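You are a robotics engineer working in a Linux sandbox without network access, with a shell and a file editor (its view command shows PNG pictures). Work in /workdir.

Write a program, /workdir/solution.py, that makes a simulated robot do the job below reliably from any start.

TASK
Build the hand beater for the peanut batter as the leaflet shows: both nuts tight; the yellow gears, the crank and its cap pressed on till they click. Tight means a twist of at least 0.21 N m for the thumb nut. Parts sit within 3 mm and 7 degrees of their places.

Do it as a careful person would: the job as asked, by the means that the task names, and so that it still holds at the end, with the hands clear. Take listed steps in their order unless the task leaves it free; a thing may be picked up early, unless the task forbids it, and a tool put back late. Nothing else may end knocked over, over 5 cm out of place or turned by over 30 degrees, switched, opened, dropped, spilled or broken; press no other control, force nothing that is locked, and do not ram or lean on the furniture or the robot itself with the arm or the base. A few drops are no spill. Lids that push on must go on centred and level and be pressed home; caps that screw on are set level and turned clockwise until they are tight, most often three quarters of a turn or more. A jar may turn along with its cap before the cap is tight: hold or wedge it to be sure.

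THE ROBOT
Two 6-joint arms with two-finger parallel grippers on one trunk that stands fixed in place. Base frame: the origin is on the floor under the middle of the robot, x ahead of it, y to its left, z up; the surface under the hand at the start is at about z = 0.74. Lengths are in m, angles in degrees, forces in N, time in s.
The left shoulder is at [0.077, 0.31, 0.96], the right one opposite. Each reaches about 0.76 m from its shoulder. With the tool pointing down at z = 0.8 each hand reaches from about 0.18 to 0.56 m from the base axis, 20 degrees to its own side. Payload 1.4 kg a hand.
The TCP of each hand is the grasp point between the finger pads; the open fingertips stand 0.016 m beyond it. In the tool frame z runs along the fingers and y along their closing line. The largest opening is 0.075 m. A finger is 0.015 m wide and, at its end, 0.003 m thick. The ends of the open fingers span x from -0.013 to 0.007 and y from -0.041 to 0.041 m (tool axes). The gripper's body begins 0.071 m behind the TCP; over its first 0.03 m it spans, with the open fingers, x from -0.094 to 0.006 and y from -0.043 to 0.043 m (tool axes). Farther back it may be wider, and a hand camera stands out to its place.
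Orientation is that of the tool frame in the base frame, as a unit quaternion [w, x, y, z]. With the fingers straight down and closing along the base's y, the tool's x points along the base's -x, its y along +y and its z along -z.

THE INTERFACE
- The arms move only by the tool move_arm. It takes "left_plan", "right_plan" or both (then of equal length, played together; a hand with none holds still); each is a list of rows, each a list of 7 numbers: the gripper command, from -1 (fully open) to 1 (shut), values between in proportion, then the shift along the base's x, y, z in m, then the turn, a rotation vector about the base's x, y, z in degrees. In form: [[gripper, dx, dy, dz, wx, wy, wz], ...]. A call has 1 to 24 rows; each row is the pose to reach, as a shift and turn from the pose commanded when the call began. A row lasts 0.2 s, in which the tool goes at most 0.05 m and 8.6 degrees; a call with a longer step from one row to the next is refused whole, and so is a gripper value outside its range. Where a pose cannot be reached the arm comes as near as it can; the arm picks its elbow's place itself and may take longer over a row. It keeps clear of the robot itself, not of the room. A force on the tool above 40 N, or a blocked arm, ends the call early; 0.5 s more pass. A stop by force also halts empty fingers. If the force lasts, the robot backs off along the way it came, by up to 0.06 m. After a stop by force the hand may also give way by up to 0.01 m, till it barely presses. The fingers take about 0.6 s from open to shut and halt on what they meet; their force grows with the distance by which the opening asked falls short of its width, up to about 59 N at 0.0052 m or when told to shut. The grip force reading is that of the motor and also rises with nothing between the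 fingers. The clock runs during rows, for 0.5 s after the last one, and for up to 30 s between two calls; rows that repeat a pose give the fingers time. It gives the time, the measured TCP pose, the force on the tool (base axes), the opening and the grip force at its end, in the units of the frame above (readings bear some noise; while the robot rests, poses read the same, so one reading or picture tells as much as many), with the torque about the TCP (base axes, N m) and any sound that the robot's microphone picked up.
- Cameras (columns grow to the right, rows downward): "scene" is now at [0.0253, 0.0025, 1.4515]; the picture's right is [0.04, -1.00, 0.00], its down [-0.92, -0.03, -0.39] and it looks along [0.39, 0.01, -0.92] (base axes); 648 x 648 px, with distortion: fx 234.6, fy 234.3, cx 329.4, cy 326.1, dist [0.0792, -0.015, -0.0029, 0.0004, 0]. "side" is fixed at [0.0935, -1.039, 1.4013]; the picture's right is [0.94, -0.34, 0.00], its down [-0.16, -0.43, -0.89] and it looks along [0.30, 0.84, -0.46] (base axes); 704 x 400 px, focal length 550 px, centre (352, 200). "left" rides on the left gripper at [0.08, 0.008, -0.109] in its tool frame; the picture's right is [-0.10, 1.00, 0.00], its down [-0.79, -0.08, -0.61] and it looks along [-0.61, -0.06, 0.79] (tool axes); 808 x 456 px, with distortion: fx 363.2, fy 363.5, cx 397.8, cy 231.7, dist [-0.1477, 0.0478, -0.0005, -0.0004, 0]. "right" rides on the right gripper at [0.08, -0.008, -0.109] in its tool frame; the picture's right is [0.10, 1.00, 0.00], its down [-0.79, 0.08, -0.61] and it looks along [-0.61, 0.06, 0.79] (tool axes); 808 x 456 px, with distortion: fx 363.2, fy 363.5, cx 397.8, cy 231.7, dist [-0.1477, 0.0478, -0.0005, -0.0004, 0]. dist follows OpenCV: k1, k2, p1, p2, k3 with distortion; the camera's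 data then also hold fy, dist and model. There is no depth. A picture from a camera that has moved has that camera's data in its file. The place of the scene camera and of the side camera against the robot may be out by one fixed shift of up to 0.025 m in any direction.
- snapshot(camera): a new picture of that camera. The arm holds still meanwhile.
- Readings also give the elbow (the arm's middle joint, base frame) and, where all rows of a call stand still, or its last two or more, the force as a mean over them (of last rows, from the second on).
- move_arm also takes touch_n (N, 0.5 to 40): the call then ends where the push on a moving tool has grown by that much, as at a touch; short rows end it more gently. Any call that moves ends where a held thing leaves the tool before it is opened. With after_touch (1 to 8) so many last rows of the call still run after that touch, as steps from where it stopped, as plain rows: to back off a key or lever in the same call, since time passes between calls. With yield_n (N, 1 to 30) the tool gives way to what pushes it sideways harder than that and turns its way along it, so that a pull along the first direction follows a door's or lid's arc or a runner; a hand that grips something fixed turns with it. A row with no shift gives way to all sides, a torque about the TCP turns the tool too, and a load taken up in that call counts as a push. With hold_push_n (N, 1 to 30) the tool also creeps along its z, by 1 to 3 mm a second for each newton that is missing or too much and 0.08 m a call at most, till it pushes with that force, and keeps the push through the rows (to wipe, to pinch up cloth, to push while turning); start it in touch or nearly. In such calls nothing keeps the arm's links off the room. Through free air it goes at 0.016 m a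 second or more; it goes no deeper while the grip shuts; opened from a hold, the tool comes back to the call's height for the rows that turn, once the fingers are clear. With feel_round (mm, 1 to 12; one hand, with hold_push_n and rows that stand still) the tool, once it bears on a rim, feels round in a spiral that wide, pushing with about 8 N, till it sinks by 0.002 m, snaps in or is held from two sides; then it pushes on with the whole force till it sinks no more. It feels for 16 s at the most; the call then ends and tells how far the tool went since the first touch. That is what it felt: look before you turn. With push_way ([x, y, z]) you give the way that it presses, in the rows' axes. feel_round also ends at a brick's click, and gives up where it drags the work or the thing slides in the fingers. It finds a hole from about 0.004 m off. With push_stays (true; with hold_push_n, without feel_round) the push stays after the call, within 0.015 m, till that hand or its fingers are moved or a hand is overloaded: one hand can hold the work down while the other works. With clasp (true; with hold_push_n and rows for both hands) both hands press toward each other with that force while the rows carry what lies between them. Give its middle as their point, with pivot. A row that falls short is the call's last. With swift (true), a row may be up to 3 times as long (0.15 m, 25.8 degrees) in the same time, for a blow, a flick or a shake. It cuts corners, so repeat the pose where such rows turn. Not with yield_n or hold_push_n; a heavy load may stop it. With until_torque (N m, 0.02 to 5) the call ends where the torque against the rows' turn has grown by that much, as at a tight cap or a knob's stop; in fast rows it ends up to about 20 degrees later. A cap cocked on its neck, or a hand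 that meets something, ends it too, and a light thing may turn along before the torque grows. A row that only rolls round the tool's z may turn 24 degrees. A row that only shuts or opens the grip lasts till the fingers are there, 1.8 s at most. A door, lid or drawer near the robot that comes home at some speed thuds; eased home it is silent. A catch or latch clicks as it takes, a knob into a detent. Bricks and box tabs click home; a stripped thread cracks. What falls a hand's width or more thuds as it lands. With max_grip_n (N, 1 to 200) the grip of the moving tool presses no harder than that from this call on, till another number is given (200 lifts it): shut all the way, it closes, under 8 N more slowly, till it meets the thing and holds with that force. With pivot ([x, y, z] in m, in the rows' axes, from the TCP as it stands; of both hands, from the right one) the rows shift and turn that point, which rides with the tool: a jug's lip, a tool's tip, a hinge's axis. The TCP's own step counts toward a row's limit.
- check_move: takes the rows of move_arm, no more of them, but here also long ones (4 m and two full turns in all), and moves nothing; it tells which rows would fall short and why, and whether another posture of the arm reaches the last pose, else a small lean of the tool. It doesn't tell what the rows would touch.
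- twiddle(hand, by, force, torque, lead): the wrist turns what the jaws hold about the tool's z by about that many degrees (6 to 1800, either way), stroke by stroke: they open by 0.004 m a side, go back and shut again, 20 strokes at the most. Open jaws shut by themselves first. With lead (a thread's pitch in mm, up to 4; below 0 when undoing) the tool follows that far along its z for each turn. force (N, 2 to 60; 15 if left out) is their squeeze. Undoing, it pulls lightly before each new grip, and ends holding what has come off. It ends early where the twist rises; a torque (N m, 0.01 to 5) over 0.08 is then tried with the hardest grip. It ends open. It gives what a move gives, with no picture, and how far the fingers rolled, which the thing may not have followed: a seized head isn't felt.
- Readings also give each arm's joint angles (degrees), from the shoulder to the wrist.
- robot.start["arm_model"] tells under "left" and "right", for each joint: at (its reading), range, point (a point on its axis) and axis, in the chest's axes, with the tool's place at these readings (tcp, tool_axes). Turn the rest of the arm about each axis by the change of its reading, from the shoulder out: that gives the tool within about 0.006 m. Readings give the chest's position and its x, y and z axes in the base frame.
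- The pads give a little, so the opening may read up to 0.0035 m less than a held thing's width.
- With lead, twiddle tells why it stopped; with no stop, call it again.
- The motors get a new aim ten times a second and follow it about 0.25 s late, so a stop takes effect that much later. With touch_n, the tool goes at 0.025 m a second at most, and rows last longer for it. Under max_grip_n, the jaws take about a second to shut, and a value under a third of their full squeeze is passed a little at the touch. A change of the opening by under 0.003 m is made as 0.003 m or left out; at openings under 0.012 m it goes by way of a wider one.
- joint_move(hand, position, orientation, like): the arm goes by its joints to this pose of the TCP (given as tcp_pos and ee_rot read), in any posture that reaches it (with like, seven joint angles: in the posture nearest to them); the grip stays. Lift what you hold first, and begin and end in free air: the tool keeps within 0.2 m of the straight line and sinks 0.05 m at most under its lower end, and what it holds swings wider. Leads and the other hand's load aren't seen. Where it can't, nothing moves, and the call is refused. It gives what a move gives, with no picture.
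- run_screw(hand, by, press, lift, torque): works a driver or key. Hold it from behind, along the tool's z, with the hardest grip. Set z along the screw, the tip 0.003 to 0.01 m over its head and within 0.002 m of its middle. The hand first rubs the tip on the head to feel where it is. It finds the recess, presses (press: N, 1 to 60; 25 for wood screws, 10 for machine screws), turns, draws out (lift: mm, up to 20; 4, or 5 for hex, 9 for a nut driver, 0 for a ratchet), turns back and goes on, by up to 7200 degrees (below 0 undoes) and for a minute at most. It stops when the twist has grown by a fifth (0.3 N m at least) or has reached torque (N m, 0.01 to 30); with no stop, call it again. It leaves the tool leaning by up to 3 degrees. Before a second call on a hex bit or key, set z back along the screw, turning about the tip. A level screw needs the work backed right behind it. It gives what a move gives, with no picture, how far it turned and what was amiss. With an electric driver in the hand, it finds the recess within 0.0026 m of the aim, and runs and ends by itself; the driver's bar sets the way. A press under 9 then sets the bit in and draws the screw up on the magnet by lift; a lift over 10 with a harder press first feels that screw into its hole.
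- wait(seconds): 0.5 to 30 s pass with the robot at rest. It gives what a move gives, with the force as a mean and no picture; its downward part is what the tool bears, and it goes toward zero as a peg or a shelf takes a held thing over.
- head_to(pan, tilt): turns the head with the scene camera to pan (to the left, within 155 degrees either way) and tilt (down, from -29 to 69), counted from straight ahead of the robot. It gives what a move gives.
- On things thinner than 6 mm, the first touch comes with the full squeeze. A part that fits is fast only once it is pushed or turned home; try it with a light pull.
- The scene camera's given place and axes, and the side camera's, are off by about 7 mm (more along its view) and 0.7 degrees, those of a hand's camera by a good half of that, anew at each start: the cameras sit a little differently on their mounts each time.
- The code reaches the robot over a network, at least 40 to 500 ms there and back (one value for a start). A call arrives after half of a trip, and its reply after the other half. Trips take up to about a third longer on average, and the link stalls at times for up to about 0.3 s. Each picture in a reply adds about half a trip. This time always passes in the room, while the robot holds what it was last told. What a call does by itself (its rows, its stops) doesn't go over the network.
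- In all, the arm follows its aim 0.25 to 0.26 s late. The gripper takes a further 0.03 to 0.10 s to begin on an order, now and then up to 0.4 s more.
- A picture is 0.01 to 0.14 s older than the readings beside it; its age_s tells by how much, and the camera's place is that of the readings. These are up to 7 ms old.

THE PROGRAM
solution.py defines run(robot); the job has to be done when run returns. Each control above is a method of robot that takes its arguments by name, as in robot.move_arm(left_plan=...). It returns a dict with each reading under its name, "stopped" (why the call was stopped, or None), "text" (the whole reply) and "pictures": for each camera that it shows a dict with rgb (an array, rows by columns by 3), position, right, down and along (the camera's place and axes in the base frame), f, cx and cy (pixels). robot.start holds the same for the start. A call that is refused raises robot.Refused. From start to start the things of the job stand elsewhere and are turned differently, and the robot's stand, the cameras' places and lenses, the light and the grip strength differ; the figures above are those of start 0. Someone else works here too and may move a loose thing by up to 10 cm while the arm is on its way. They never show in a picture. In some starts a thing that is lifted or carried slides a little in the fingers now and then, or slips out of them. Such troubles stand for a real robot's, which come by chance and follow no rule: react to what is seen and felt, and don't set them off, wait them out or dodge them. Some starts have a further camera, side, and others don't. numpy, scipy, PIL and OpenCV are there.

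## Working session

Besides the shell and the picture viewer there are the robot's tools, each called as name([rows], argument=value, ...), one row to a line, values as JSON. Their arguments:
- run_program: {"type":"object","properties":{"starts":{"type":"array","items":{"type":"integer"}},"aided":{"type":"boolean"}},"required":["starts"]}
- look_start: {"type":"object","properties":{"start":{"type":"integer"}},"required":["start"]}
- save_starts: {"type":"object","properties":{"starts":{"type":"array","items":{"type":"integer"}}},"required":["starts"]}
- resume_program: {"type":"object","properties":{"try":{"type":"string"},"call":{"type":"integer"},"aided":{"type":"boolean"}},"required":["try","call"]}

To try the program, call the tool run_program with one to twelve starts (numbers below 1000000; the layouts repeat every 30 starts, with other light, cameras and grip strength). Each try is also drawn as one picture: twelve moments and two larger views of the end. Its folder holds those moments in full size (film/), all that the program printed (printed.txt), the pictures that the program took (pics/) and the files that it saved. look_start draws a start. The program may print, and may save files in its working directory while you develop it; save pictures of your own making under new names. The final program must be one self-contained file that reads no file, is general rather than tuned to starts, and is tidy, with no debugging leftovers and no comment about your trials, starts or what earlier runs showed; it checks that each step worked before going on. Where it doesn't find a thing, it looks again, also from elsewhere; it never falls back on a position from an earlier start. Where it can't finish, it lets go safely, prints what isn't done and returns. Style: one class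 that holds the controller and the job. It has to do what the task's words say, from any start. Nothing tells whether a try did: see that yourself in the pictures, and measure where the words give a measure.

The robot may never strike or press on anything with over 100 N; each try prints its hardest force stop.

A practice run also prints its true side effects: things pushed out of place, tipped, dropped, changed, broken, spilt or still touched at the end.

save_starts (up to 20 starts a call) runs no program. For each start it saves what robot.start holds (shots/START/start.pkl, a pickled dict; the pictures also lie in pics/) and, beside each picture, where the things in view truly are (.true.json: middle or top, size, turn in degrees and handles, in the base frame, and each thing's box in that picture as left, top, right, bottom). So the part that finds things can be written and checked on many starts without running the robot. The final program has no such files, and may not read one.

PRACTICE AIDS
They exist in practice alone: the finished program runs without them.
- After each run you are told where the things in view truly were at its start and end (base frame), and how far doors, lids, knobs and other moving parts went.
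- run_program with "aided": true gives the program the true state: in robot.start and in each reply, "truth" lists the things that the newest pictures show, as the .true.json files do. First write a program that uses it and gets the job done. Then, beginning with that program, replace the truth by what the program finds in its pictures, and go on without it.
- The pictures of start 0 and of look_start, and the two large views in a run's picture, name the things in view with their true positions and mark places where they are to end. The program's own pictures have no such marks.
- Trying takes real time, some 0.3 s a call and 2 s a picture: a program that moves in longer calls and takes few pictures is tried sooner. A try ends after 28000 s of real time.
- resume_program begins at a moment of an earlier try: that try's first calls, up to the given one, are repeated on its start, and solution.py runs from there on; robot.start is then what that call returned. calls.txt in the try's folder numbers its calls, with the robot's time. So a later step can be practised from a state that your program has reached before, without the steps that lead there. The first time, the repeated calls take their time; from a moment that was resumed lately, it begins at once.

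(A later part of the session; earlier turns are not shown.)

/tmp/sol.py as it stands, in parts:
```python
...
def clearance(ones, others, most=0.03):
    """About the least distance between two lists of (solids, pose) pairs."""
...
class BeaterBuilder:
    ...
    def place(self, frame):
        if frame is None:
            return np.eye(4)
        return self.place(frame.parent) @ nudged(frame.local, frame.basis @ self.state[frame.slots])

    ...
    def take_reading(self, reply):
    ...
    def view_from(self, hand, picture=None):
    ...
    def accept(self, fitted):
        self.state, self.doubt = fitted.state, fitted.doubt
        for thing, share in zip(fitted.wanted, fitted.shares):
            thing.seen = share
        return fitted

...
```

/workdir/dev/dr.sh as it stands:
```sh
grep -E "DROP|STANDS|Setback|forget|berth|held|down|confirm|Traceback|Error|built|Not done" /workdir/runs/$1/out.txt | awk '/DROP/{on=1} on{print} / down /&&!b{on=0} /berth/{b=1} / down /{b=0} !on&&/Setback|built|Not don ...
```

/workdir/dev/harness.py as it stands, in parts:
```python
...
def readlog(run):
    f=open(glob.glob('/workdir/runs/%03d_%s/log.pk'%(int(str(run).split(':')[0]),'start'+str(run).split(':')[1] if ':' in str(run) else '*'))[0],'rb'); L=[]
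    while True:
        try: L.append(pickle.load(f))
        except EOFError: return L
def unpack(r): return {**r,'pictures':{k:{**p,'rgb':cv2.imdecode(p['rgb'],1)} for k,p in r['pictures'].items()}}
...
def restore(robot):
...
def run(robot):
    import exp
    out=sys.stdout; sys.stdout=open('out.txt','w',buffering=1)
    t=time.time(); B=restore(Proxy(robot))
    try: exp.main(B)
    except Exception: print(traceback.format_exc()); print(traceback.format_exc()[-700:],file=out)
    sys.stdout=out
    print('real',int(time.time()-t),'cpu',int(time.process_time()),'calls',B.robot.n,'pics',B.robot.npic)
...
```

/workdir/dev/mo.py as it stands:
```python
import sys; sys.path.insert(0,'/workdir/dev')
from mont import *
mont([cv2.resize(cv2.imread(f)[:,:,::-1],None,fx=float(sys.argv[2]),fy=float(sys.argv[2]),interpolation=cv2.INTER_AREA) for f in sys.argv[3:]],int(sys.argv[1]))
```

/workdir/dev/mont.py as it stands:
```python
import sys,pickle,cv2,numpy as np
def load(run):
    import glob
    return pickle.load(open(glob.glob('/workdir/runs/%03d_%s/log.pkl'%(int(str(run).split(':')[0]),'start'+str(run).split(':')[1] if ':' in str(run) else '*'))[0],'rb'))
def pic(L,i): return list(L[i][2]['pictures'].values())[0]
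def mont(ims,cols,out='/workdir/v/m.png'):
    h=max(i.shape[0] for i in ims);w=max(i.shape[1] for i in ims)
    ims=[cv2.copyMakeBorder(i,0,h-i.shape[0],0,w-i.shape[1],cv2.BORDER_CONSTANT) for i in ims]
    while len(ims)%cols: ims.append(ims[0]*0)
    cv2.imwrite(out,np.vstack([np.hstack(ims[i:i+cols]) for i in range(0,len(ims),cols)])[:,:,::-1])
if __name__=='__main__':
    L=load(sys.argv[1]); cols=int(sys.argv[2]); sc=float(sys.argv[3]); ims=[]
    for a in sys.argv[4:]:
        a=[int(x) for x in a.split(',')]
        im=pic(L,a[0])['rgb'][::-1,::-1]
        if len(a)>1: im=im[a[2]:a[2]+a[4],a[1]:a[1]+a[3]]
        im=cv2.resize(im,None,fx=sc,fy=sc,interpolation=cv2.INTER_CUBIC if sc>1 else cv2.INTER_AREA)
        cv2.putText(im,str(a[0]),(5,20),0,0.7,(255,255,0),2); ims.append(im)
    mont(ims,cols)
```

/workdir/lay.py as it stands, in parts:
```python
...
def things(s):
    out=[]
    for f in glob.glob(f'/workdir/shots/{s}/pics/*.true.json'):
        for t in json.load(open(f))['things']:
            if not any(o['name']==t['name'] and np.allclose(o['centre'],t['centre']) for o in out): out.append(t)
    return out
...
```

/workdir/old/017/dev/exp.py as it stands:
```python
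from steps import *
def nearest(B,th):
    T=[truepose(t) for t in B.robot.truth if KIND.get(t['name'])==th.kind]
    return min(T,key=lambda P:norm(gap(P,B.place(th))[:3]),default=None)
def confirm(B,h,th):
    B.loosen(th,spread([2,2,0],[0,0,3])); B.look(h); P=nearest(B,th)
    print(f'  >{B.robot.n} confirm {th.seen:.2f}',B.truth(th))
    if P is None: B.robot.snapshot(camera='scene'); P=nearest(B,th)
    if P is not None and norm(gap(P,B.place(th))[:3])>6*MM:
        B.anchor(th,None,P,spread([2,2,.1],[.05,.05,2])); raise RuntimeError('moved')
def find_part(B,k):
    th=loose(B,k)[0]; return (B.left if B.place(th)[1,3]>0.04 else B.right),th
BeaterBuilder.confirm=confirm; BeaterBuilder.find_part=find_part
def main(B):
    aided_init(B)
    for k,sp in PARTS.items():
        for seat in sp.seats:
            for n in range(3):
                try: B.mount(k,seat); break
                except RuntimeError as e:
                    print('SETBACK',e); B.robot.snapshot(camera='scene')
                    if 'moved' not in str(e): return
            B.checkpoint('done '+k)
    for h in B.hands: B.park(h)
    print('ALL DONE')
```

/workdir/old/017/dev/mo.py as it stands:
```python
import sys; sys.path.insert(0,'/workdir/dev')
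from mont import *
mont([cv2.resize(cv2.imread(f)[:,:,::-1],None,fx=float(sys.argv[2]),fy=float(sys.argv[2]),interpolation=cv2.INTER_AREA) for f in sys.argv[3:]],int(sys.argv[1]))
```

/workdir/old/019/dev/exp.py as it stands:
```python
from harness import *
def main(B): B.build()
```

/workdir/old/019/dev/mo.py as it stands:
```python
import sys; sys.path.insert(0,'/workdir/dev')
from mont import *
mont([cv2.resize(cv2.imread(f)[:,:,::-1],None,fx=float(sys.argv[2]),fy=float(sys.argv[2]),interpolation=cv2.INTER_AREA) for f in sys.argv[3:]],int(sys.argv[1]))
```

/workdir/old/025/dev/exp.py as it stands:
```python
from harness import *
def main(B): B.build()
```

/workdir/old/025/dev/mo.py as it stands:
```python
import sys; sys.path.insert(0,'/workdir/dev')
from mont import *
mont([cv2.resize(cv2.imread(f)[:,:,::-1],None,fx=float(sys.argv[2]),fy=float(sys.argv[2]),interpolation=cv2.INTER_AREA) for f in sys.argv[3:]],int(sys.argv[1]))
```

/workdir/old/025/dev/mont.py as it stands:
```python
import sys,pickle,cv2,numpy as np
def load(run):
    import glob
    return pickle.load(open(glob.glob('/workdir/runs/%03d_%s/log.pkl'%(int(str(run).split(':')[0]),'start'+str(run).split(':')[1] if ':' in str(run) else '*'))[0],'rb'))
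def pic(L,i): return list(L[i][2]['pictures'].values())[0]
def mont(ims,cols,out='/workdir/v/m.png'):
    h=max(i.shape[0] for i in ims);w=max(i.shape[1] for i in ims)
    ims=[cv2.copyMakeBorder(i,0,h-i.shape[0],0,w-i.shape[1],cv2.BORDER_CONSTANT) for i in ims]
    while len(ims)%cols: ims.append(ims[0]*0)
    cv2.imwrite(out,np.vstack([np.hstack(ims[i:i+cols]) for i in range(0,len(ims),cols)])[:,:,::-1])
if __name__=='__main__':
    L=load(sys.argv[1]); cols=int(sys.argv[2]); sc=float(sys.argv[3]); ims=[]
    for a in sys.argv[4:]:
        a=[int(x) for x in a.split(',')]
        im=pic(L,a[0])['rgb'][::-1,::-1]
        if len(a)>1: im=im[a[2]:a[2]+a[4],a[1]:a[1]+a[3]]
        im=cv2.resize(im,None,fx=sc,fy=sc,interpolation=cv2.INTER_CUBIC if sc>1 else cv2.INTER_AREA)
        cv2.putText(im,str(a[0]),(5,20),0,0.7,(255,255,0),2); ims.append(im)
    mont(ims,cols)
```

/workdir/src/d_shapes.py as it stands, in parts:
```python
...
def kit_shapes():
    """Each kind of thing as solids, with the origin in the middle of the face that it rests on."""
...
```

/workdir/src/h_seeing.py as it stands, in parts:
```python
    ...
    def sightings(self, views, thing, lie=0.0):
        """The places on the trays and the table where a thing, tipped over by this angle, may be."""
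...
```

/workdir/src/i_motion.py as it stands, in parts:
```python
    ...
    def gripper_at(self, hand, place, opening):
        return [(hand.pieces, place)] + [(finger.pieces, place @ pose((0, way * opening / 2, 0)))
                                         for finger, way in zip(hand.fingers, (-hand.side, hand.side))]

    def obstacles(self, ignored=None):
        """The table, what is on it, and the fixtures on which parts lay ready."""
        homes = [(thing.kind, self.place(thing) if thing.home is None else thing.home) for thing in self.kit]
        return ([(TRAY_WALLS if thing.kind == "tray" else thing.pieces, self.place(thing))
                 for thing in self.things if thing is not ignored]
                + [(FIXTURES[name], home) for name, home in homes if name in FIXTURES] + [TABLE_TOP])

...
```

```bash
cd /workdir && bash dev/dr.sh 027_start63 | uniq | head -90
```

```text
== DROP sleeve
  > forget sleeve [33.4 5.8 -146.2] tilt 0 z [8 74] 
  >70 confirm 0.58 [-2.9 -6.1 -0.2] tilt 0 z [8 74] 
  >72 confirm 0.58 [-3.1 -6.0 -0.2] tilt 0 z [8 74] 
  >75 confirm 0.63 [-3.2 -5.9 -0.2] tilt 0 z [8 74] 
  >78 held sleeve [-0.3 0.3 -0.6 -0.2 0.0 0.4] [-2.7 -6.0 -0.2] tilt 1 z [26 92] 
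  >90 down sleeve [-0.5 0.8 -0.2 0.0 -0.5 0.1] 
Setback: the sleeve is nowhere to be seen
Not done: fit a sleeve, fit a deck, fit a whisk, fit a whisk, fit a yellow gear, fit a yellow gear, fit a blue gear, fit a bridge,
== DROP whisk
  > forget whisk [12.2 -58.9 -191.6] tilt 0 z [12 98] 
  >234 confirm 0.69 [0.8 -11.5 -2.1] tilt 90 z [1 52] 
  >236 confirm 0.66 [1.0 -12.0 -1.4] tilt 90 z [0 52] 
Setback: the left hand does not get to its place
  >254 confirm 0.64 [2.6 -10.5 0.5] tilt 90 z [1 52] 
  >256 confirm 0.67 [1.8 -11.5 0.4] tilt 90 z [1 52] 
  >258 confirm 0.54 [1.5 -12.5 -0.8] tilt 90 z [2 50] 
  >266 held whisk [-2.3 -0.0 -0.0 0.1 0.4 -0.2] [2.4 -10.2 -1.5] tilt 88 z [79 129] 
   berth (array([0.56, 0.33, 0.82]), 0, 113)
  >281 down whisk [-0.4 -1.1 0.7 -0.1 0.0 -0.1] 
  > forget whisk [-1.1 -9.9 -0.9] tilt 0 z [12 98] 
== STANDS whisk [-2.1 -11.0 -0.6] tilt 0 z [12 98] 
  >295 confirm 0.64 [-6.3 -4.4 0.0] tilt 0 z [8 28] 
  >297 confirm 0.63 [-6.3 -4.7 -0.0] tilt 0 z [8 28] 
  >299 confirm 0.53 [-6.4 -4.8 -0.0] tilt 0 z [8 28] 
  >302 held yellow gear [2.0 0.1 -1.2 -0.2 1.3 0.0] [-6.8 -4.7 -0.7] tilt 1 z [29 50] 
== DROP yellow gear
  > forget yellow gear [-41.8 19.8 -136.8] tilt 180 z [8 28] 
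  >321 confirm 0.30 [-7.3 -3.8 -0.0] tilt 180 z [8 28] 
  >323 confirm 0.10 [-5.7 -4.7 -0.1] tilt 180 z [8 28] 
  > forget yellow gear [-5.7 -4.7 -0.1] tilt 180 z [8 28] 
Setback: the yellow gear is no longer where it was seen
  >334 confirm 0.28 [-7.5 -3.8 -0.1] tilt 180 z [8 28] 
  > forget yellow gear [-5.7 -4.6 -0.1] tilt 180 z [8 28] 
  >336 confirm 0.10 [-5.7 -4.6 -0.1] tilt 180 z [8 28] 
  > forget yellow gear [-5.7 -4.6 -0.1] tilt 180 z [8 28] 
Setback: the yellow gear is no longer where it was seen
  >345 confirm 0.32 [-7.5 -4.0 -0.8] tilt 180 z [8 28] 
  >347 confirm 0.24 [-7.5 -4.0 -0.7] tilt 180 z [8 28] 
  > forget yellow gear [-7.5 -4.0 -0.7] tilt 180 z [8 28] 
Setback: the yellow gear is no longer where it was seen
  >356 confirm 0.30 [-7.3 -4.0 -0.7] tilt 180 z [8 28] 
  > forget yellow gear [-5.6 -4.7 -0.6] tilt 180 z [8 28] 
  >358 confirm 0.10 [-5.6 -4.7 -0.6] tilt 180 z [8 28] 
  > forget yellow gear [-5.6 -4.7 -0.6] tilt 180 z [8 28] 
Setback: the yellow gear is no longer where it was seen
  >361 confirm 0.02 [-59.7 -21.0 -0.5] tilt 0 z [8 69] 
  > forget blue gear [-59.7 -21.0 -0.5] tilt 0 z [8 69] 
Setback: the blue gear is no longer where it was seen
== STANDS blue gear [-7.4 -5.1 -0.5] tilt 0 z [8 69] 
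  >369 confirm 0.78 [-9.3 -6.7 -0.2] tilt 0 z [8 46] 
  >371 confirm 0.77 [-9.3 -7.1 -0.2] tilt 0 z [8 46] 
  >374 confirm 0.70 [-9.2 -6.9 -0.2] tilt 0 z [8 46] 
  >377 held bridge [-1.0 0.5 -1.4 0.2 -0.2 -0.1] [-8.7 -6.8 -0.6] tilt 2 z [20 59] 
== DROP bridge
  > forget bridge [-8.6 -16.0 -129.6] tilt 85 z [5 36] 
  > forget bridge [-8.6 -6.6 -0.2] tilt 85 z [5 36] 
Setback: the fallen bridge lies out of reach
  > forget bridge [-8.3 -6.6 -0.2] tilt 85 z [5 36] 
Setback: the fallen bridge lies out of reach
  > forget bridge [-10.5 -7.8 1.2] tilt 85 z [5 36] 
Setback: the fallen bridge lies out of reach
  > forget bridge [-9.1 -6.6 0.2] tilt 85 z [5 36] 
Setback: the fallen bridge lies out of reach
  >414 confirm 0.62 [-10.0 -4.4 -0.4] tilt 0 z [8 22] 
  >416 confirm 0.64 [-10.1 -4.4 -0.4] tilt 0 z [8 22] 
  >418 confirm 0.62 [-10.0 -4.5 -0.4] tilt 0 z [8 22] 
  >421 held nut [-0.1 -0.0 0.0 -0.3 -0.1 -0.3] [-10.2 -4.4 -0.1] tilt 1 z [31 45] 
== DROP nut
  > forget nut [-5.0 -100.8 -157.3] tilt 0 z [8 22] 
  >454 confirm 0.55 [-9.1 -6.0 -0.1] tilt 0 z [8 46] 
  >456 confirm 0.54 [-9.2 -5.9 -0.2] tilt 0 z [8 46] 
  >458 confirm 0.52 [-9.2 -6.0 -0.2] tilt 0 z [8 46] 
  >461 held crank [0.6 0.2 -1.0 -0.0 -0.4 -0.4] [-8.5 -5.5 -0.5] tilt 1 z [25 64] 
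== DROP crank
  > forget crank [4.9 1.0 -73.8] tilt 90 z [6 29] 
  >481 confirm 0.51 [-9.8 -5.8 -0.5] tilt 90 z [6 29] 
  >483 confirm 0.58 [-9.9 -6.5 -0.4] tilt 90 z [6 29] 
  >485 confirm 0.49 [-10.0 -6.6 -0.6] tilt 85 z [4 33] 
  >488 held crank [-0.2 -0.0 0.8 -0.0 4.4 2.0] [-9.5 -6.7 -1.0] tilt 86 z [24 51] 
   berth (array([ 0.4 , -0.27,  0.75]), 0, 71)
  >500 down crank [-0.0 0.9 2.2 0.3 -0.1 -0.2] 
  > forget crank [-10.4 -5.6 0.6] tilt 0 z [8 46] 
== STANDS crank [-10.3 -6.0 -0.2] tilt 0 z [8 46] 
  >513 confirm 0.78 [-11.0 -5.7 -0.4] tilt 0 z [8 22] 
  >515 confirm 0.73 [-11.0 -5.6 -0.4] tilt 0 z [8 22] 
  >517 confirm 0.58 [-11.1 -5.7 -0.4] tilt 0 z [8 22] 
  >520 held cap [0.1 0.1 0.4 -0.3 0.2 0.1] [-10.6 -6.4 0.3] tilt 1 z [27 41] 
== DROP cap
  > forget cap [22.3 -6.2 -130.3] tilt 180 z [8 22] 
```

```bash
cd /workdir && bash dev/dr.sh 027_start63 | uniq | tail -n +91 | head -40; echo; grep -E "near sleeve" runs/027_start63/out.txt | head -8 | cut -c1-170; echo; grep -E "near sleeve|tried whisk" runs/027_start62/out.txt | head -12 | cut -c1-170; echo;  grep -E "near yellow" runs/027_start63/out.txt | head -12 | cut -c1-150; ls runs/027_start63/o | sort -n | sed -n 20,60p | tr '\n' ' '
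```

```text
  >540 confirm 0.69 [-10.5 -6.5 -0.8] tilt 180 z [8 22] 
  >542 confirm 0.52 [-10.6 -6.6 -1.2] tilt 180 z [8 22] 
  >546 confirm 0.53 [-10.5 -6.5 -1.7] tilt 180 z [8 22] 
  >549 held cap [1.0 -0.2 -0.8 -0.4 1.1 -0.4] [-10.5 -5.7 -2.8] tilt 178 z [28 43] 
   berth False
Setback: the right hand does not get to its place
  >570 confirm 0.19 [125.5 -75.5 -254.5] tilt 90 z [4 33] 
  > forget cap [125.5 -75.5 -254.5] tilt 90 z [4 33] 
Setback: the cap is no longer where it was seen
  >579 confirm 0.80 [-6.3 -6.9 -1.0] tilt 90 z [4 33] 
  >581 confirm 0.65 [-5.9 -6.9 -0.9] tilt 90 z [4 33] 
  >583 confirm 0.61 [-5.8 -7.1 -1.0] tilt 90 z [4 33] 
  >586 held cap [-0.2 0.1 2.1 -0.2 4.5 -0.1] [-7.6 -6.3 0.2] tilt 90 z [24 54] 
   berth (array([ 0.42, -0.31,  0.75]), 15, -100)
  >600 down cap [0.1 -0.3 5.1 0.6 0.0 -0.2] 
  >602 down cap [0.1 0.5 4.8 1.1 -0.2 -0.3] 


   tried whisk left 0.82 0.51 [615 345 816] true-est [-11.3 -3.8 -0.0] yaw -88.0/-92 tilt cpu47
   tried whisk left 0.69 0.55 [671 123 809] true-est [-66.0 152.5 7.5] yaw -88.0/-91 tilt cpu48
   tried whisk left 0.58 0.21 [247 59 807] true-est [358.2 216.8 9.1] yaw -88.0/-93 tilt cpu59
   tried whisk left 0.67 0.51 [670 139 807] true-est [-65.4 136.9 8.7] yaw -88.0/-91 tilt cpu59
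   near sleeve 3 0.60+0.17 [ 0.68 56.    0.64 48.  ] [408. 347. 756.] 89 -61 true-est [-7.3 -2.9 -0.8] yaw 30.0/30 tilt 90 z [5
   near sleeve 5 0.59+0.02 [ 0.66 64.    0.61 45.  ] [440. 290. 757.] 90 119 true-est [-6.8 -4.0 -0.6] yaw 30.0/-151 tilt 90 z 
   tried whisk left 0.73 0.52 [665 126 808] true-est [-60.5 149.8 7.6] yaw -88.0/-91 tilt cpu88
   near sleeve 2 0.55+0.15 [ 0.62 78.    0.56 43.  ] [423. 315. 749.] 0 165 true-est [-7.2 -2.9 -1.1] yaw 115.0/-88 tilt 180 z
   near sleeve 6 0.55+0.06 [ 0.62 78.    0.56 43.  ] [424. 315. 749.] 0 170 true-est [-7.3 -3.2 -1.1] yaw 115.0/-88 tilt 180 z
   near sleeve 8 0.55-0.03 [ 0.62 78.    0.55 42.  ] [423. 314. 749.] 0 159 true-est [-7.1 -2.5 -1.1] yaw 115.0/-88 tilt 180 z
   tried whisk left 0.69 0.55 [677 124 808] true-est [-72.1 153.0 7.7] yaw -89.0/-91 tilt cpu118
   tried whisk right 0.74 0.34 [629 294 816] true-est [-24.3 -17.1 0.0] yaw -89.0/-90 tilt cpu163

   near yellow gear 15 0.57+0.17 [  0.57 116.     0.65  83.  ] [ 320. -113.  769.] 179 -91 true-est [-7.3 -4.4 -0.5] yaw -146.0/-37 tilt 180 
   near yellow gear 16 0.53-0.02 [  0.51 126.     0.62  86.  ] [ 320. -113.  768.] 179 -22 true-est [-7.4 -4.6 -0.5] yaw -146.0/-47 tilt 180 
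   near yellow gear 4 0.28+0.10 [  0.35 126.     0.24 143.  ] [ 323. -117.  763.] 91 125 true-est [-4.5 -9.0 -4.8] yaw -146.0/-143 tilt 180
   near yellow gear 14 0.26+0.13 [  0.25 103.     0.29 135.  ] [ 316. -113.  766.] 130 4 true-est [-10.2 -5.2 -1.9] yaw -146.0/99 tilt 180 
   near yellow gear 15 0.55+0.17 [  0.57 118.     0.58 142.  ] [ 321. -114.  768.] 180 18 true-est [-7.6 -4.5 0.2] yaw -146.0/61 tilt 180 z 
   near yellow gear 16 0.55+0.14 [  0.55 126.     0.59 143.  ] [ 320. -114.  768.] 179 -28 true-est [-7.6 -4.4 0.0] yaw -146.0/-120 tilt 180 
   near yellow gear 3 0.31+0.08 [  0.15 100.     0.47 127.  ] [ 325. -107.  751.] 1 -82 true-est [-11.9 -10.4 -3.3] yaw -146.0/-85 tilt 18
   near yellow gear 20 0.55+0.19 [  0.55  94.     0.61 111.  ] [ 320. -113.  768.] 179 -21 true-est [-7.3 -4.6 -0.5] yaw -146.0/-108 tilt 180
   near yellow gear 21 0.53+0.15 [  0.53 106.     0.57 117.  ] [ 320. -113.  768.] 179 -52 true-est [-7.3 -4.8 -0.4] yaw -146.0/-109 tilt 180
   near yellow gear 18 0.58+0.13 [  0.55 116.     0.64 136.  ] [ 320. -113.  769.] 180 25 true-est [-7.3 -4.8 -0.5] yaw -146.0/-164 tilt 180
   near yellow gear 19 0.55+0.15 [  0.54 116.     0.59 141.  ] [ 320. -113.  768.] 180 51 true-est [-7.3 -4.9 -0.5] yaw -146.0/127 tilt 180 
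   near yellow gear 22 0.37+0.11 [ 0.42 62.    0.38 72.  ] [ 320. -113.  770.] 176 -85 true-est [-7.3 -4.3 -1.6] yaw -146.0/-89 tilt 180 
49.jpg 51.jpg 54.jpg 57.jpg 66.jpg 67.jpg 68.jpg 70.jpg 72.jpg 75.jpg 78.jpg 81.jpg 82.jpg 85.jpg 86.jpg 92.jpg 93.jpg 97.jpg 98.jpg 99.jpg 102.jpg 103.jpg 104.jpg 107.jpg 108.jpg 109.jpg 112.jpg 113.jpg 114.jpg 117.jpg 118.jpg 119.jpg 122.jpg 123.jpg 124.jpg 127.jpg 128.jpg 129.jpg 133.jpg 134.jpg 135.jpg 
```

```bash
cd /workdir && R=runs/027_start63/o; python dev/mo.py 2 0.55 $R/103.jpg $R/321.jpg $R/323.jpg $(ls $R/39[0-9].jpg | tail -1) runs/027_start62/o/495.jpg runs/027_start62/o/973.jpg; ls $R/39*; sed -n '/>951 confirm/,/Setback/p;/>639 confirm/,/Setback/p' runs/027_start62/out.txt | cut -c1-150; grep -B8 ">1105 confirm" runs/027_start62/out.txt | grep grasp;  grep "near cap" runs/027_start62/out.txt | head -5 | cut -c1-150
```

```text
runs/027_start63/o/391.jpg
runs/027_start63/o/392.jpg
runs/027_start63/o/393.jpg
runs/027_start63/o/397.jpg
runs/027_start63/o/398.jpg
runs/027_start63/o/399.jpg
  >639 confirm 0.62 true-est [-16.4 -2.1 -0.2] yaw -96.0/-95 tilt 0 z [8 22] 
   #640 r 5r d[-4.6 -0.8 -19.4 -0.2 1.3 -2.3] z777.8 F[0 0 3] T[0.04 -0.12 0.04] o44.5/0 lag[26.4 -3.8 22.1 -0.3 -7.0 0.0] {'swift': False} 
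   #641 r 4r d[-8.8 2.2 -7.4 0.0 1.8 0.4] z776.5 F[1 -0 6] T[0.05 -0.02 -0.01] o44.5/0 lag[35.9 -4.5 28.3 -0.6 -9.0 -0.5] {'swift': False} 
   #642 r 2r d[-0.9 1.1 -3.1 0.1 -0.0 0.3] z775.8 F[2 -2 6] T[0.13 -0.06 -0.05] o44.5/0 lag[38.9 -3.9 30.6 -0.5 -9.9 -0.6] {'swift': False} 
   #643 r 2r d[-0.0 0.3 0.0 0.0 -0.0 0.2] z775.7 F[3 0 3] T[0.12 -0.06 -0.11] o44.5/0 lag[38.8 -4.5 30.5 -0.4 -9.9 -0.7] {'swift': False} 
   #644 r 2r d[-0.1 -0.5 0.0 -0.0 -0.0 0.0] z775.7 F[2 0 4] T[0.09 -0.13 -0.05] o44.5/0 lag[38.8 -4.0 30.5 -0.5 -9.8 -0.7] {'swift': False} 
   #645 r 2r d[0.0 0.4 0.0 0.0 -0.0 0.2] z775.6 F[1 -1 3] T[0.07 -0.15 -0.08] o44.5/0 lag[38.8 -4.4 30.4 -0.6 -9.7 -0.9] {'swift': False} 
   #646 r 2r d[-0.0 0.2 0.0 0.0 -0.0 0.2] z775.6 F[2 -1 3] T[0.08 -0.04 -0.09] o44.5/0 lag[38.7 -4.1 30.4 -0.5 -9.7 -0.7] {'swift': False} 
Setback: the right hand does not get to its place
  >951 confirm 0.42 true-est [-14.9 -1.1 0.2] yaw -159.0/-157 tilt 90 z [6 29] 
   #952 r 5r d[0.1 -1.8 -17.2 -0.7 -0.5 -0.7] z776.5 F[1 0 4] T[-0.45 -0.34 -0.04] o38.4/0 lag[1.6 0.2 13.2 0.4 0.2 0.6] {'swift': False} 
   #953 r 2r d[-0.9 0.7 -3.7 -0.2 -0.2 0.0] z776.0 F[3 -0 4] T[-0.52 -0.37 -0.02] o38.4/0 lag[2.5 0.6 16.3 0.6 0.2 0.7] {'swift': False} 
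   #954 r 2r d[-1.1 0.9 -3.4 -0.2 -0.1 0.1] z775.5 F[4 -1 7] T[-0.84 -0.68 -0.15] o38.1/0 lag[3.6 -0.3 19.3 0.8 0.1 0.5] {'swift': False} 
   #955 r 2r d[-0.9 0.2 -2.8 -0.2 -0.0 0.0] z775.3 F[3 -2 7] T[-0.86 -0.69 -0.16] o38.1/0 lag[4.5 -0.4 21.9 1.0 0.1 0.5] {'swift': False} 
   #956 r 2r d[-0.9 0.4 -0.0 -0.2 0.0 0.0] z774.8 F[2 -2 8] T[-0.82 -0.61 -0.10] o38.4/0 lag[5.1 -0.5 21.4 1.2 -0.2 0.4] {'swift': False} 
   #957 r 2r d[-0.8 0.2 -0.0 -0.2 0.1 0.0] z773.8 F[1 -2 6] T[-0.76 -0.58 -0.11] o38.4/0 lag[5.9 -0.3 20.4 1.0 -0.9 0.2] {'swift': False} 
   #958 r 2r d[-0.8 0.3 -0.0 -0.0 0.3 0.2] z774.3 F[-3 -1 8] T[-0.51 -0.45 -0.20] o38.4/0 lag[6.6 -0.4 21.0 1.0 -0.8 0.1] {'swift': False} 
Setback: the right hand does not get to its place
   grasp -40 27 52 0.22 15
   grasp -45 27 47 0.22 15
   grasp -50 27 42 0.22 15
   grasp -55 27 37 0.23 30
   grasp -60 27 32 0.25 30
   near cap 2 0.35+0.23 [ 0.29 16.    0.55 22.  ] [ 396. -327.  748.] 3 64 true-est [-17.0 -1.4 2.7] yaw -63.0/-90 tilt 90 z 
   near cap 5 0.47+0.23 [ 0.43 20.    0.73 22.  ] [ 398. -325.  758.] 91 -153 true-est [-13.2 -0.3 0.3] yaw -63.0/-63 tilt 90 z 
   near cap 6 0.40+0.24 [ 0.42 24.    0.51 30.  ] [ 395. -326.  761.] 179 85 true-est [-16.2 -1.7 4.2] yaw -63.0/-125 tilt 90 z
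   near cap 2 0.50+0.21 [ 0.37  6.    0.8  19.  ] [ 435. -314.  749.] 2 -35 true-est [-15.4 -2.5 -0.8] yaw -121.0/-90 tilt 180
   near cap 3 0.43+0.20 [ 0.36  7.    0.63 24.  ] [ 428. -319.  758.] 95 34 true-est [-14.2 -1.7 -2.2] yaw -121.0/123 tilt 180
```

View /workdir/v/m.png

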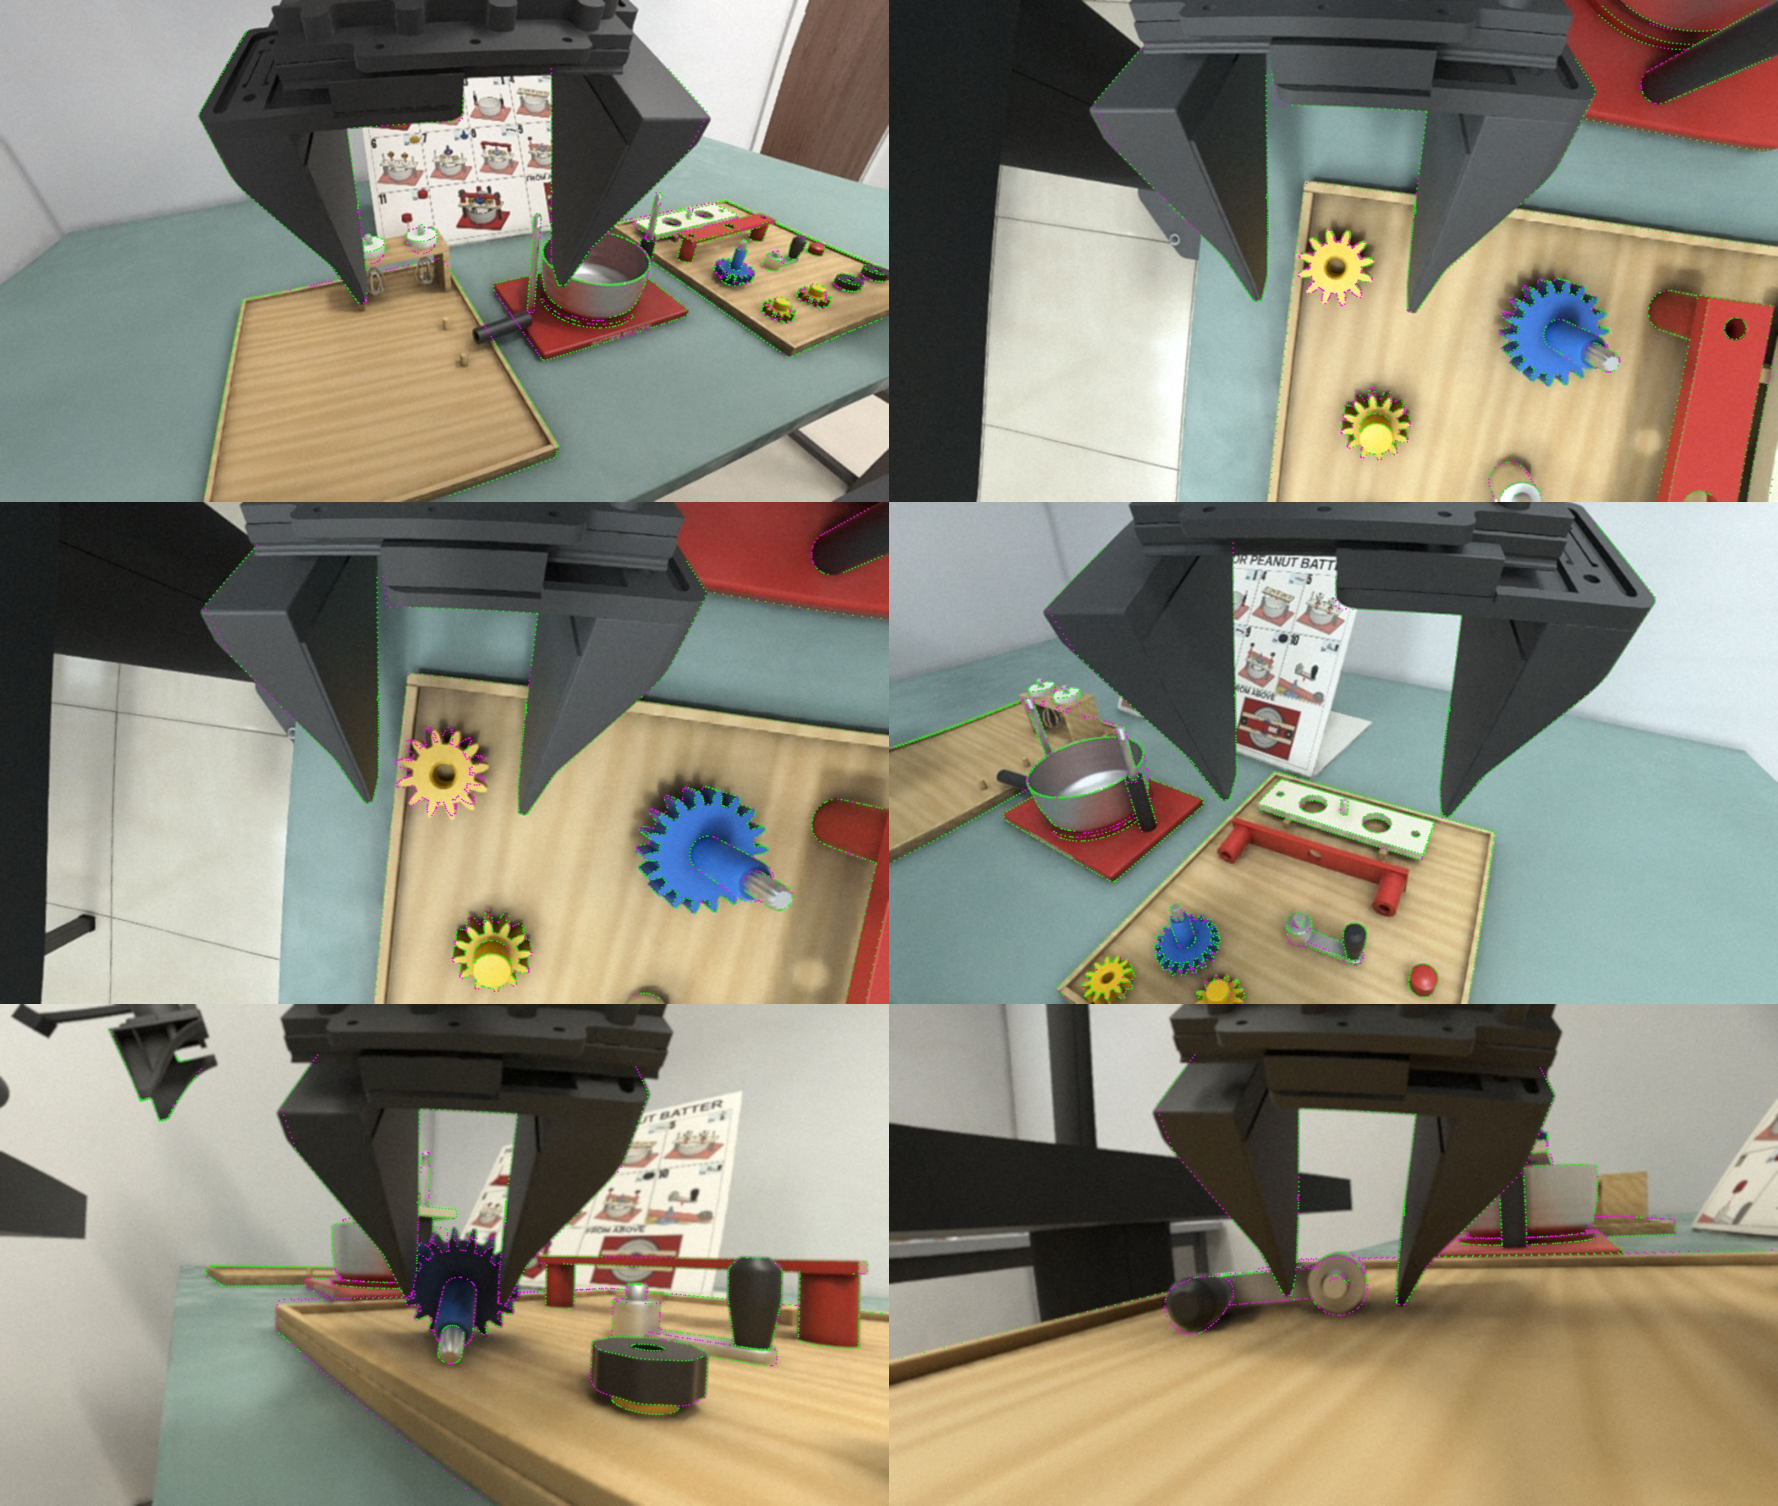

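```bash
cd /workdir/dev && cat > st.py <<'E'
from harness import *
import io,re
@cache
def rl(run): return readlog(run)
def state_at(run,n):
    L=rl(run); a,b=run.split(':'); txt=open('/workdir/runs/%03d_start%s/out.txt'%(int(a),b)).read()
    c=max(int(x) for x in re.findall(r'== CK \S+ call (\d+)',txt) if int(x)<=n)
    out=sys.stdout; sys.stdout=io.StringIO(); B=restore(Rec(start=unpack(L[c][2]),truth=None)); sys.stdout=out; views={}
    for t in B.kit: t.pieces=kit_shapes()[t.kind] if t not in B.things else t.pieces
    for t in list(B.things):
        if t.parent in B.hands: B.things.remove(t); t.parent=None
    for i in range(c+1,n+1):
        name,kw,r=L[i]; B.robot.n=i
        if r.get('truth'): B.robot.truth=r['truth']
        if name!='snapshot': B.take_reading(r)
        elif kw['camera']!='scene':
            k=kw['camera']; views[k]=B.view_from(getattr(B,k),unpack(r)['pictures'][k]); B.accept(B.fit(views[k],B.things+B.left.fingers+B.right.fingers))
    return B,views
E
cat > r5.py <<'E'
from st import *
for run,n,h in(('27:62',954,'right'),('27:62',972,'right'),('27:62',998,'right'),('27:62',1114,'right'),('27:62',1164,'right'),('27:62',641,'right'),('27:63',240,'left')):
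    B,_=state_at(run,n); H=getattr(B,h); P=B.place(H); r=rl(run)[n][2]
    g=B.gripper_at(H,P,H.opening)
    print(run,n,f'lean {np.arcsin(-P[2,0])/DEG:.0f}','cam',(B.place(H.camera)[:3,3]-[0,0,.748])*1e3,'room',[round(clearance([([pc],T)],B.obstacles())*1e3) for pcs,T in g for pc in pcs],r[h+'_ft_force'],r[h+'_ft_torque'])
B,V=state_at('27:63',104); th=[t for t in B.kit if t not in B.things and t.kind=='sleeve'][0]; views=list(V.values())
print([t for t in B.robot.truth if 'sleeve' in t['name']])
for g in B.sightings(views,th,np.pi/2): print(round(g.score,2),g.place[:3,3],g.astray,g.view.camera.parent.name)
E
python r5.py; grep -B12 ">949 confirm" ../runs/027_start62/out.txt | grep grasp;  grep -B5 ">637 confirm" ../runs/027_start62/out.txt | cut -c1-150; grep -B2 ">639 confirm" ../runs/027_start62/out.txt | cut -c1-150
```

```text
27:62 954 lean -41 cam [ 458.54 -195.11  165.47] room [9, 30, 30, 13, 18, 5, 19, 13, 30, 30, 12] [3.9, -1.1, 6.8] [-0.84, -0.68, -0.15]
27:62 972 lean 46 cam [ 504.49 -309.77   35.07] room [30, 30, 14, -1, 10, 30, 4, 12, 30, 30, 30] [-1.9, -0.3, 4.4] [0.02, -0.17, 0.02]
27:62 998 lean -41 cam [ 434.2  -201.32  159.71] room [6, 30, 30, 10, 16, 6, 10, 15, 30, 30, 5] [2.2, -0.5, 3.7] [-0.62, 0.0, 0.1]
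27:62 1114 lean 41 cam [ 270.4  -397.66   47.03] room [30, 30, 30, 4, 9, 30, 1, 13, 30, 30, 30] [-2.9, -0.8, 10.0] [0.2, 0.12, 0.06]
27:62 1164 lean -40 cam [ 447.13 -303.89  155.96] room [20, 30, 30, 6, 12, 3, 7, 13, 30, 30, 4] [1.0, 0.2, 4.5] [0.64, -0.04, -0.06]
27:62 641 lean 51 cam [ 279.54 -318.13   40.84] room [30, 30, 30, 10, 15, 30, 10, 21, 30, 30, 30] [1.4, -0.1, 5.7] [0.05, -0.02, -0.01]
27:63 240 lean 42 cam [492.97 301.54  66.21] room [18, 30, 3, 25, 15, 30, 24, 30, 16, 17, 30] [-0.3, -1.5, 7.1] [0.05, 0.08, -0.01]
[{'name': 'spacer sleeve', 'centre': [0.459, -0.008, 0.785], 'size': [0.018, 0.018, 0.066], 'yaw': -165.0, 'tilt': 0, 'foot_top_z': [0.752, 0.818]}, {'name': 'spacer sleeve', 'centre': [0.435, 0.199, 0.762], 'size': [0.018, 0.018, 0.066], 'yaw': 14.0, 'tilt': 92, 'foot_top_z': [0.749, 0.775]}]
0.49 [0.23 0.02 0.75] True left
0.46 [ 0.36 -0.07  0.75] True left
0.45 [ 0.3  -0.07  0.75] True left
0.44 [0.23 0.02 0.75] True left
0.61 [0.46 0.2  0.75] True right
0.44 [ 0.23 -0.02  0.75] True right
0.43 [0.23 0.   0.75] True right
0.43 [ 0.23 -0.12  0.75] True right
   grasp 50 -68 42 -0.04 0
   grasp 55 -68 37 -0.05 8
   grasp 60 -68 31 -0.09 8
   grasp -40 112 52 -0.4 0
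   grasp -45 112 47 -0.01 8
   grasp 65 -68 26 -0.0 15
   #634 fit left 0.60/0.60 sta68 yel30 dec69 sle51 nut16 bow71 sle62 whi44 whi45 yel33 blu45 bri71
   #635 fit right 0.52/0.52 sta55 yel19 dec56 sle53 nut10 bow52 whi23 whi27 yel22 blu29 bri66
   plan nut right 0.77 [45.  0.  0. 45.]
   #636 r 16r d[122.8 -158.1 -170.8 0.6 -22.3 0.2] z805.2 F[1 0 2] T[0.01 0.04 -0.02] o44.5/0 lag[0.8 -1.6 0.3 -0.3 -0.3 0.3] {'swift': False} 
   #637 fit right 0.50/0.55 JOLT sta55 dec64 sle47 bow51 bri67
  >637 confirm 0.52 true-est [-16.5 -2.1 -0.2] yaw -96.0/-94 tilt 0 z [8 22] 
   #638 r 5r d[-2.0 -9.9 -29.9 0.2 0.4 -3.7] z783.8 F[-0 0 3] T[0.04 -0.01 0.03] o44.5/0 lag[9.9 -0.7 8.7 -0.4 -2.7 0.8] {'swift': False} 
   #639 fit right 0.56/0.57 sta45 dec55 bow57
  >639 confirm 0.62 true-est [-16.4 -2.1 -0.2] yaw -96.0/-95 tilt 0 z [8 22] 
```

```bash
cd /workdir; ls; wc -l src/*; cat solution.py | head -40; ls runs | tail -20; cat dev/exp.py
```

```text
__pycache__
ck
dev
lay.py
old
pics
runs
shots
show
solution.py
src
start0
v
  111 src/a_math.py
  111 src/b_solids.py
  191 src/c_vision.py
   62 src/d_shapes.py
   78 src/e_arm.py
   68 src/f_parts.py
  160 src/g_model.py
  154 src/h_seeing.py
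  142 src/i_motion.py
  423 src/j_job.py
 1500 total
import sys; sys.path.insert(0,'/workdir/dev')
from harness import run
025_start66
025_start67
025_start68
025_start69
025_start77
025_start86
026_start100
026_start101
026_start102
026_start103
026_start104
026_start105
026_start106
026_start107
026_start108
026_start109
026_start110
026_start116
027_start62
027_start63
from exp_drop import main
```

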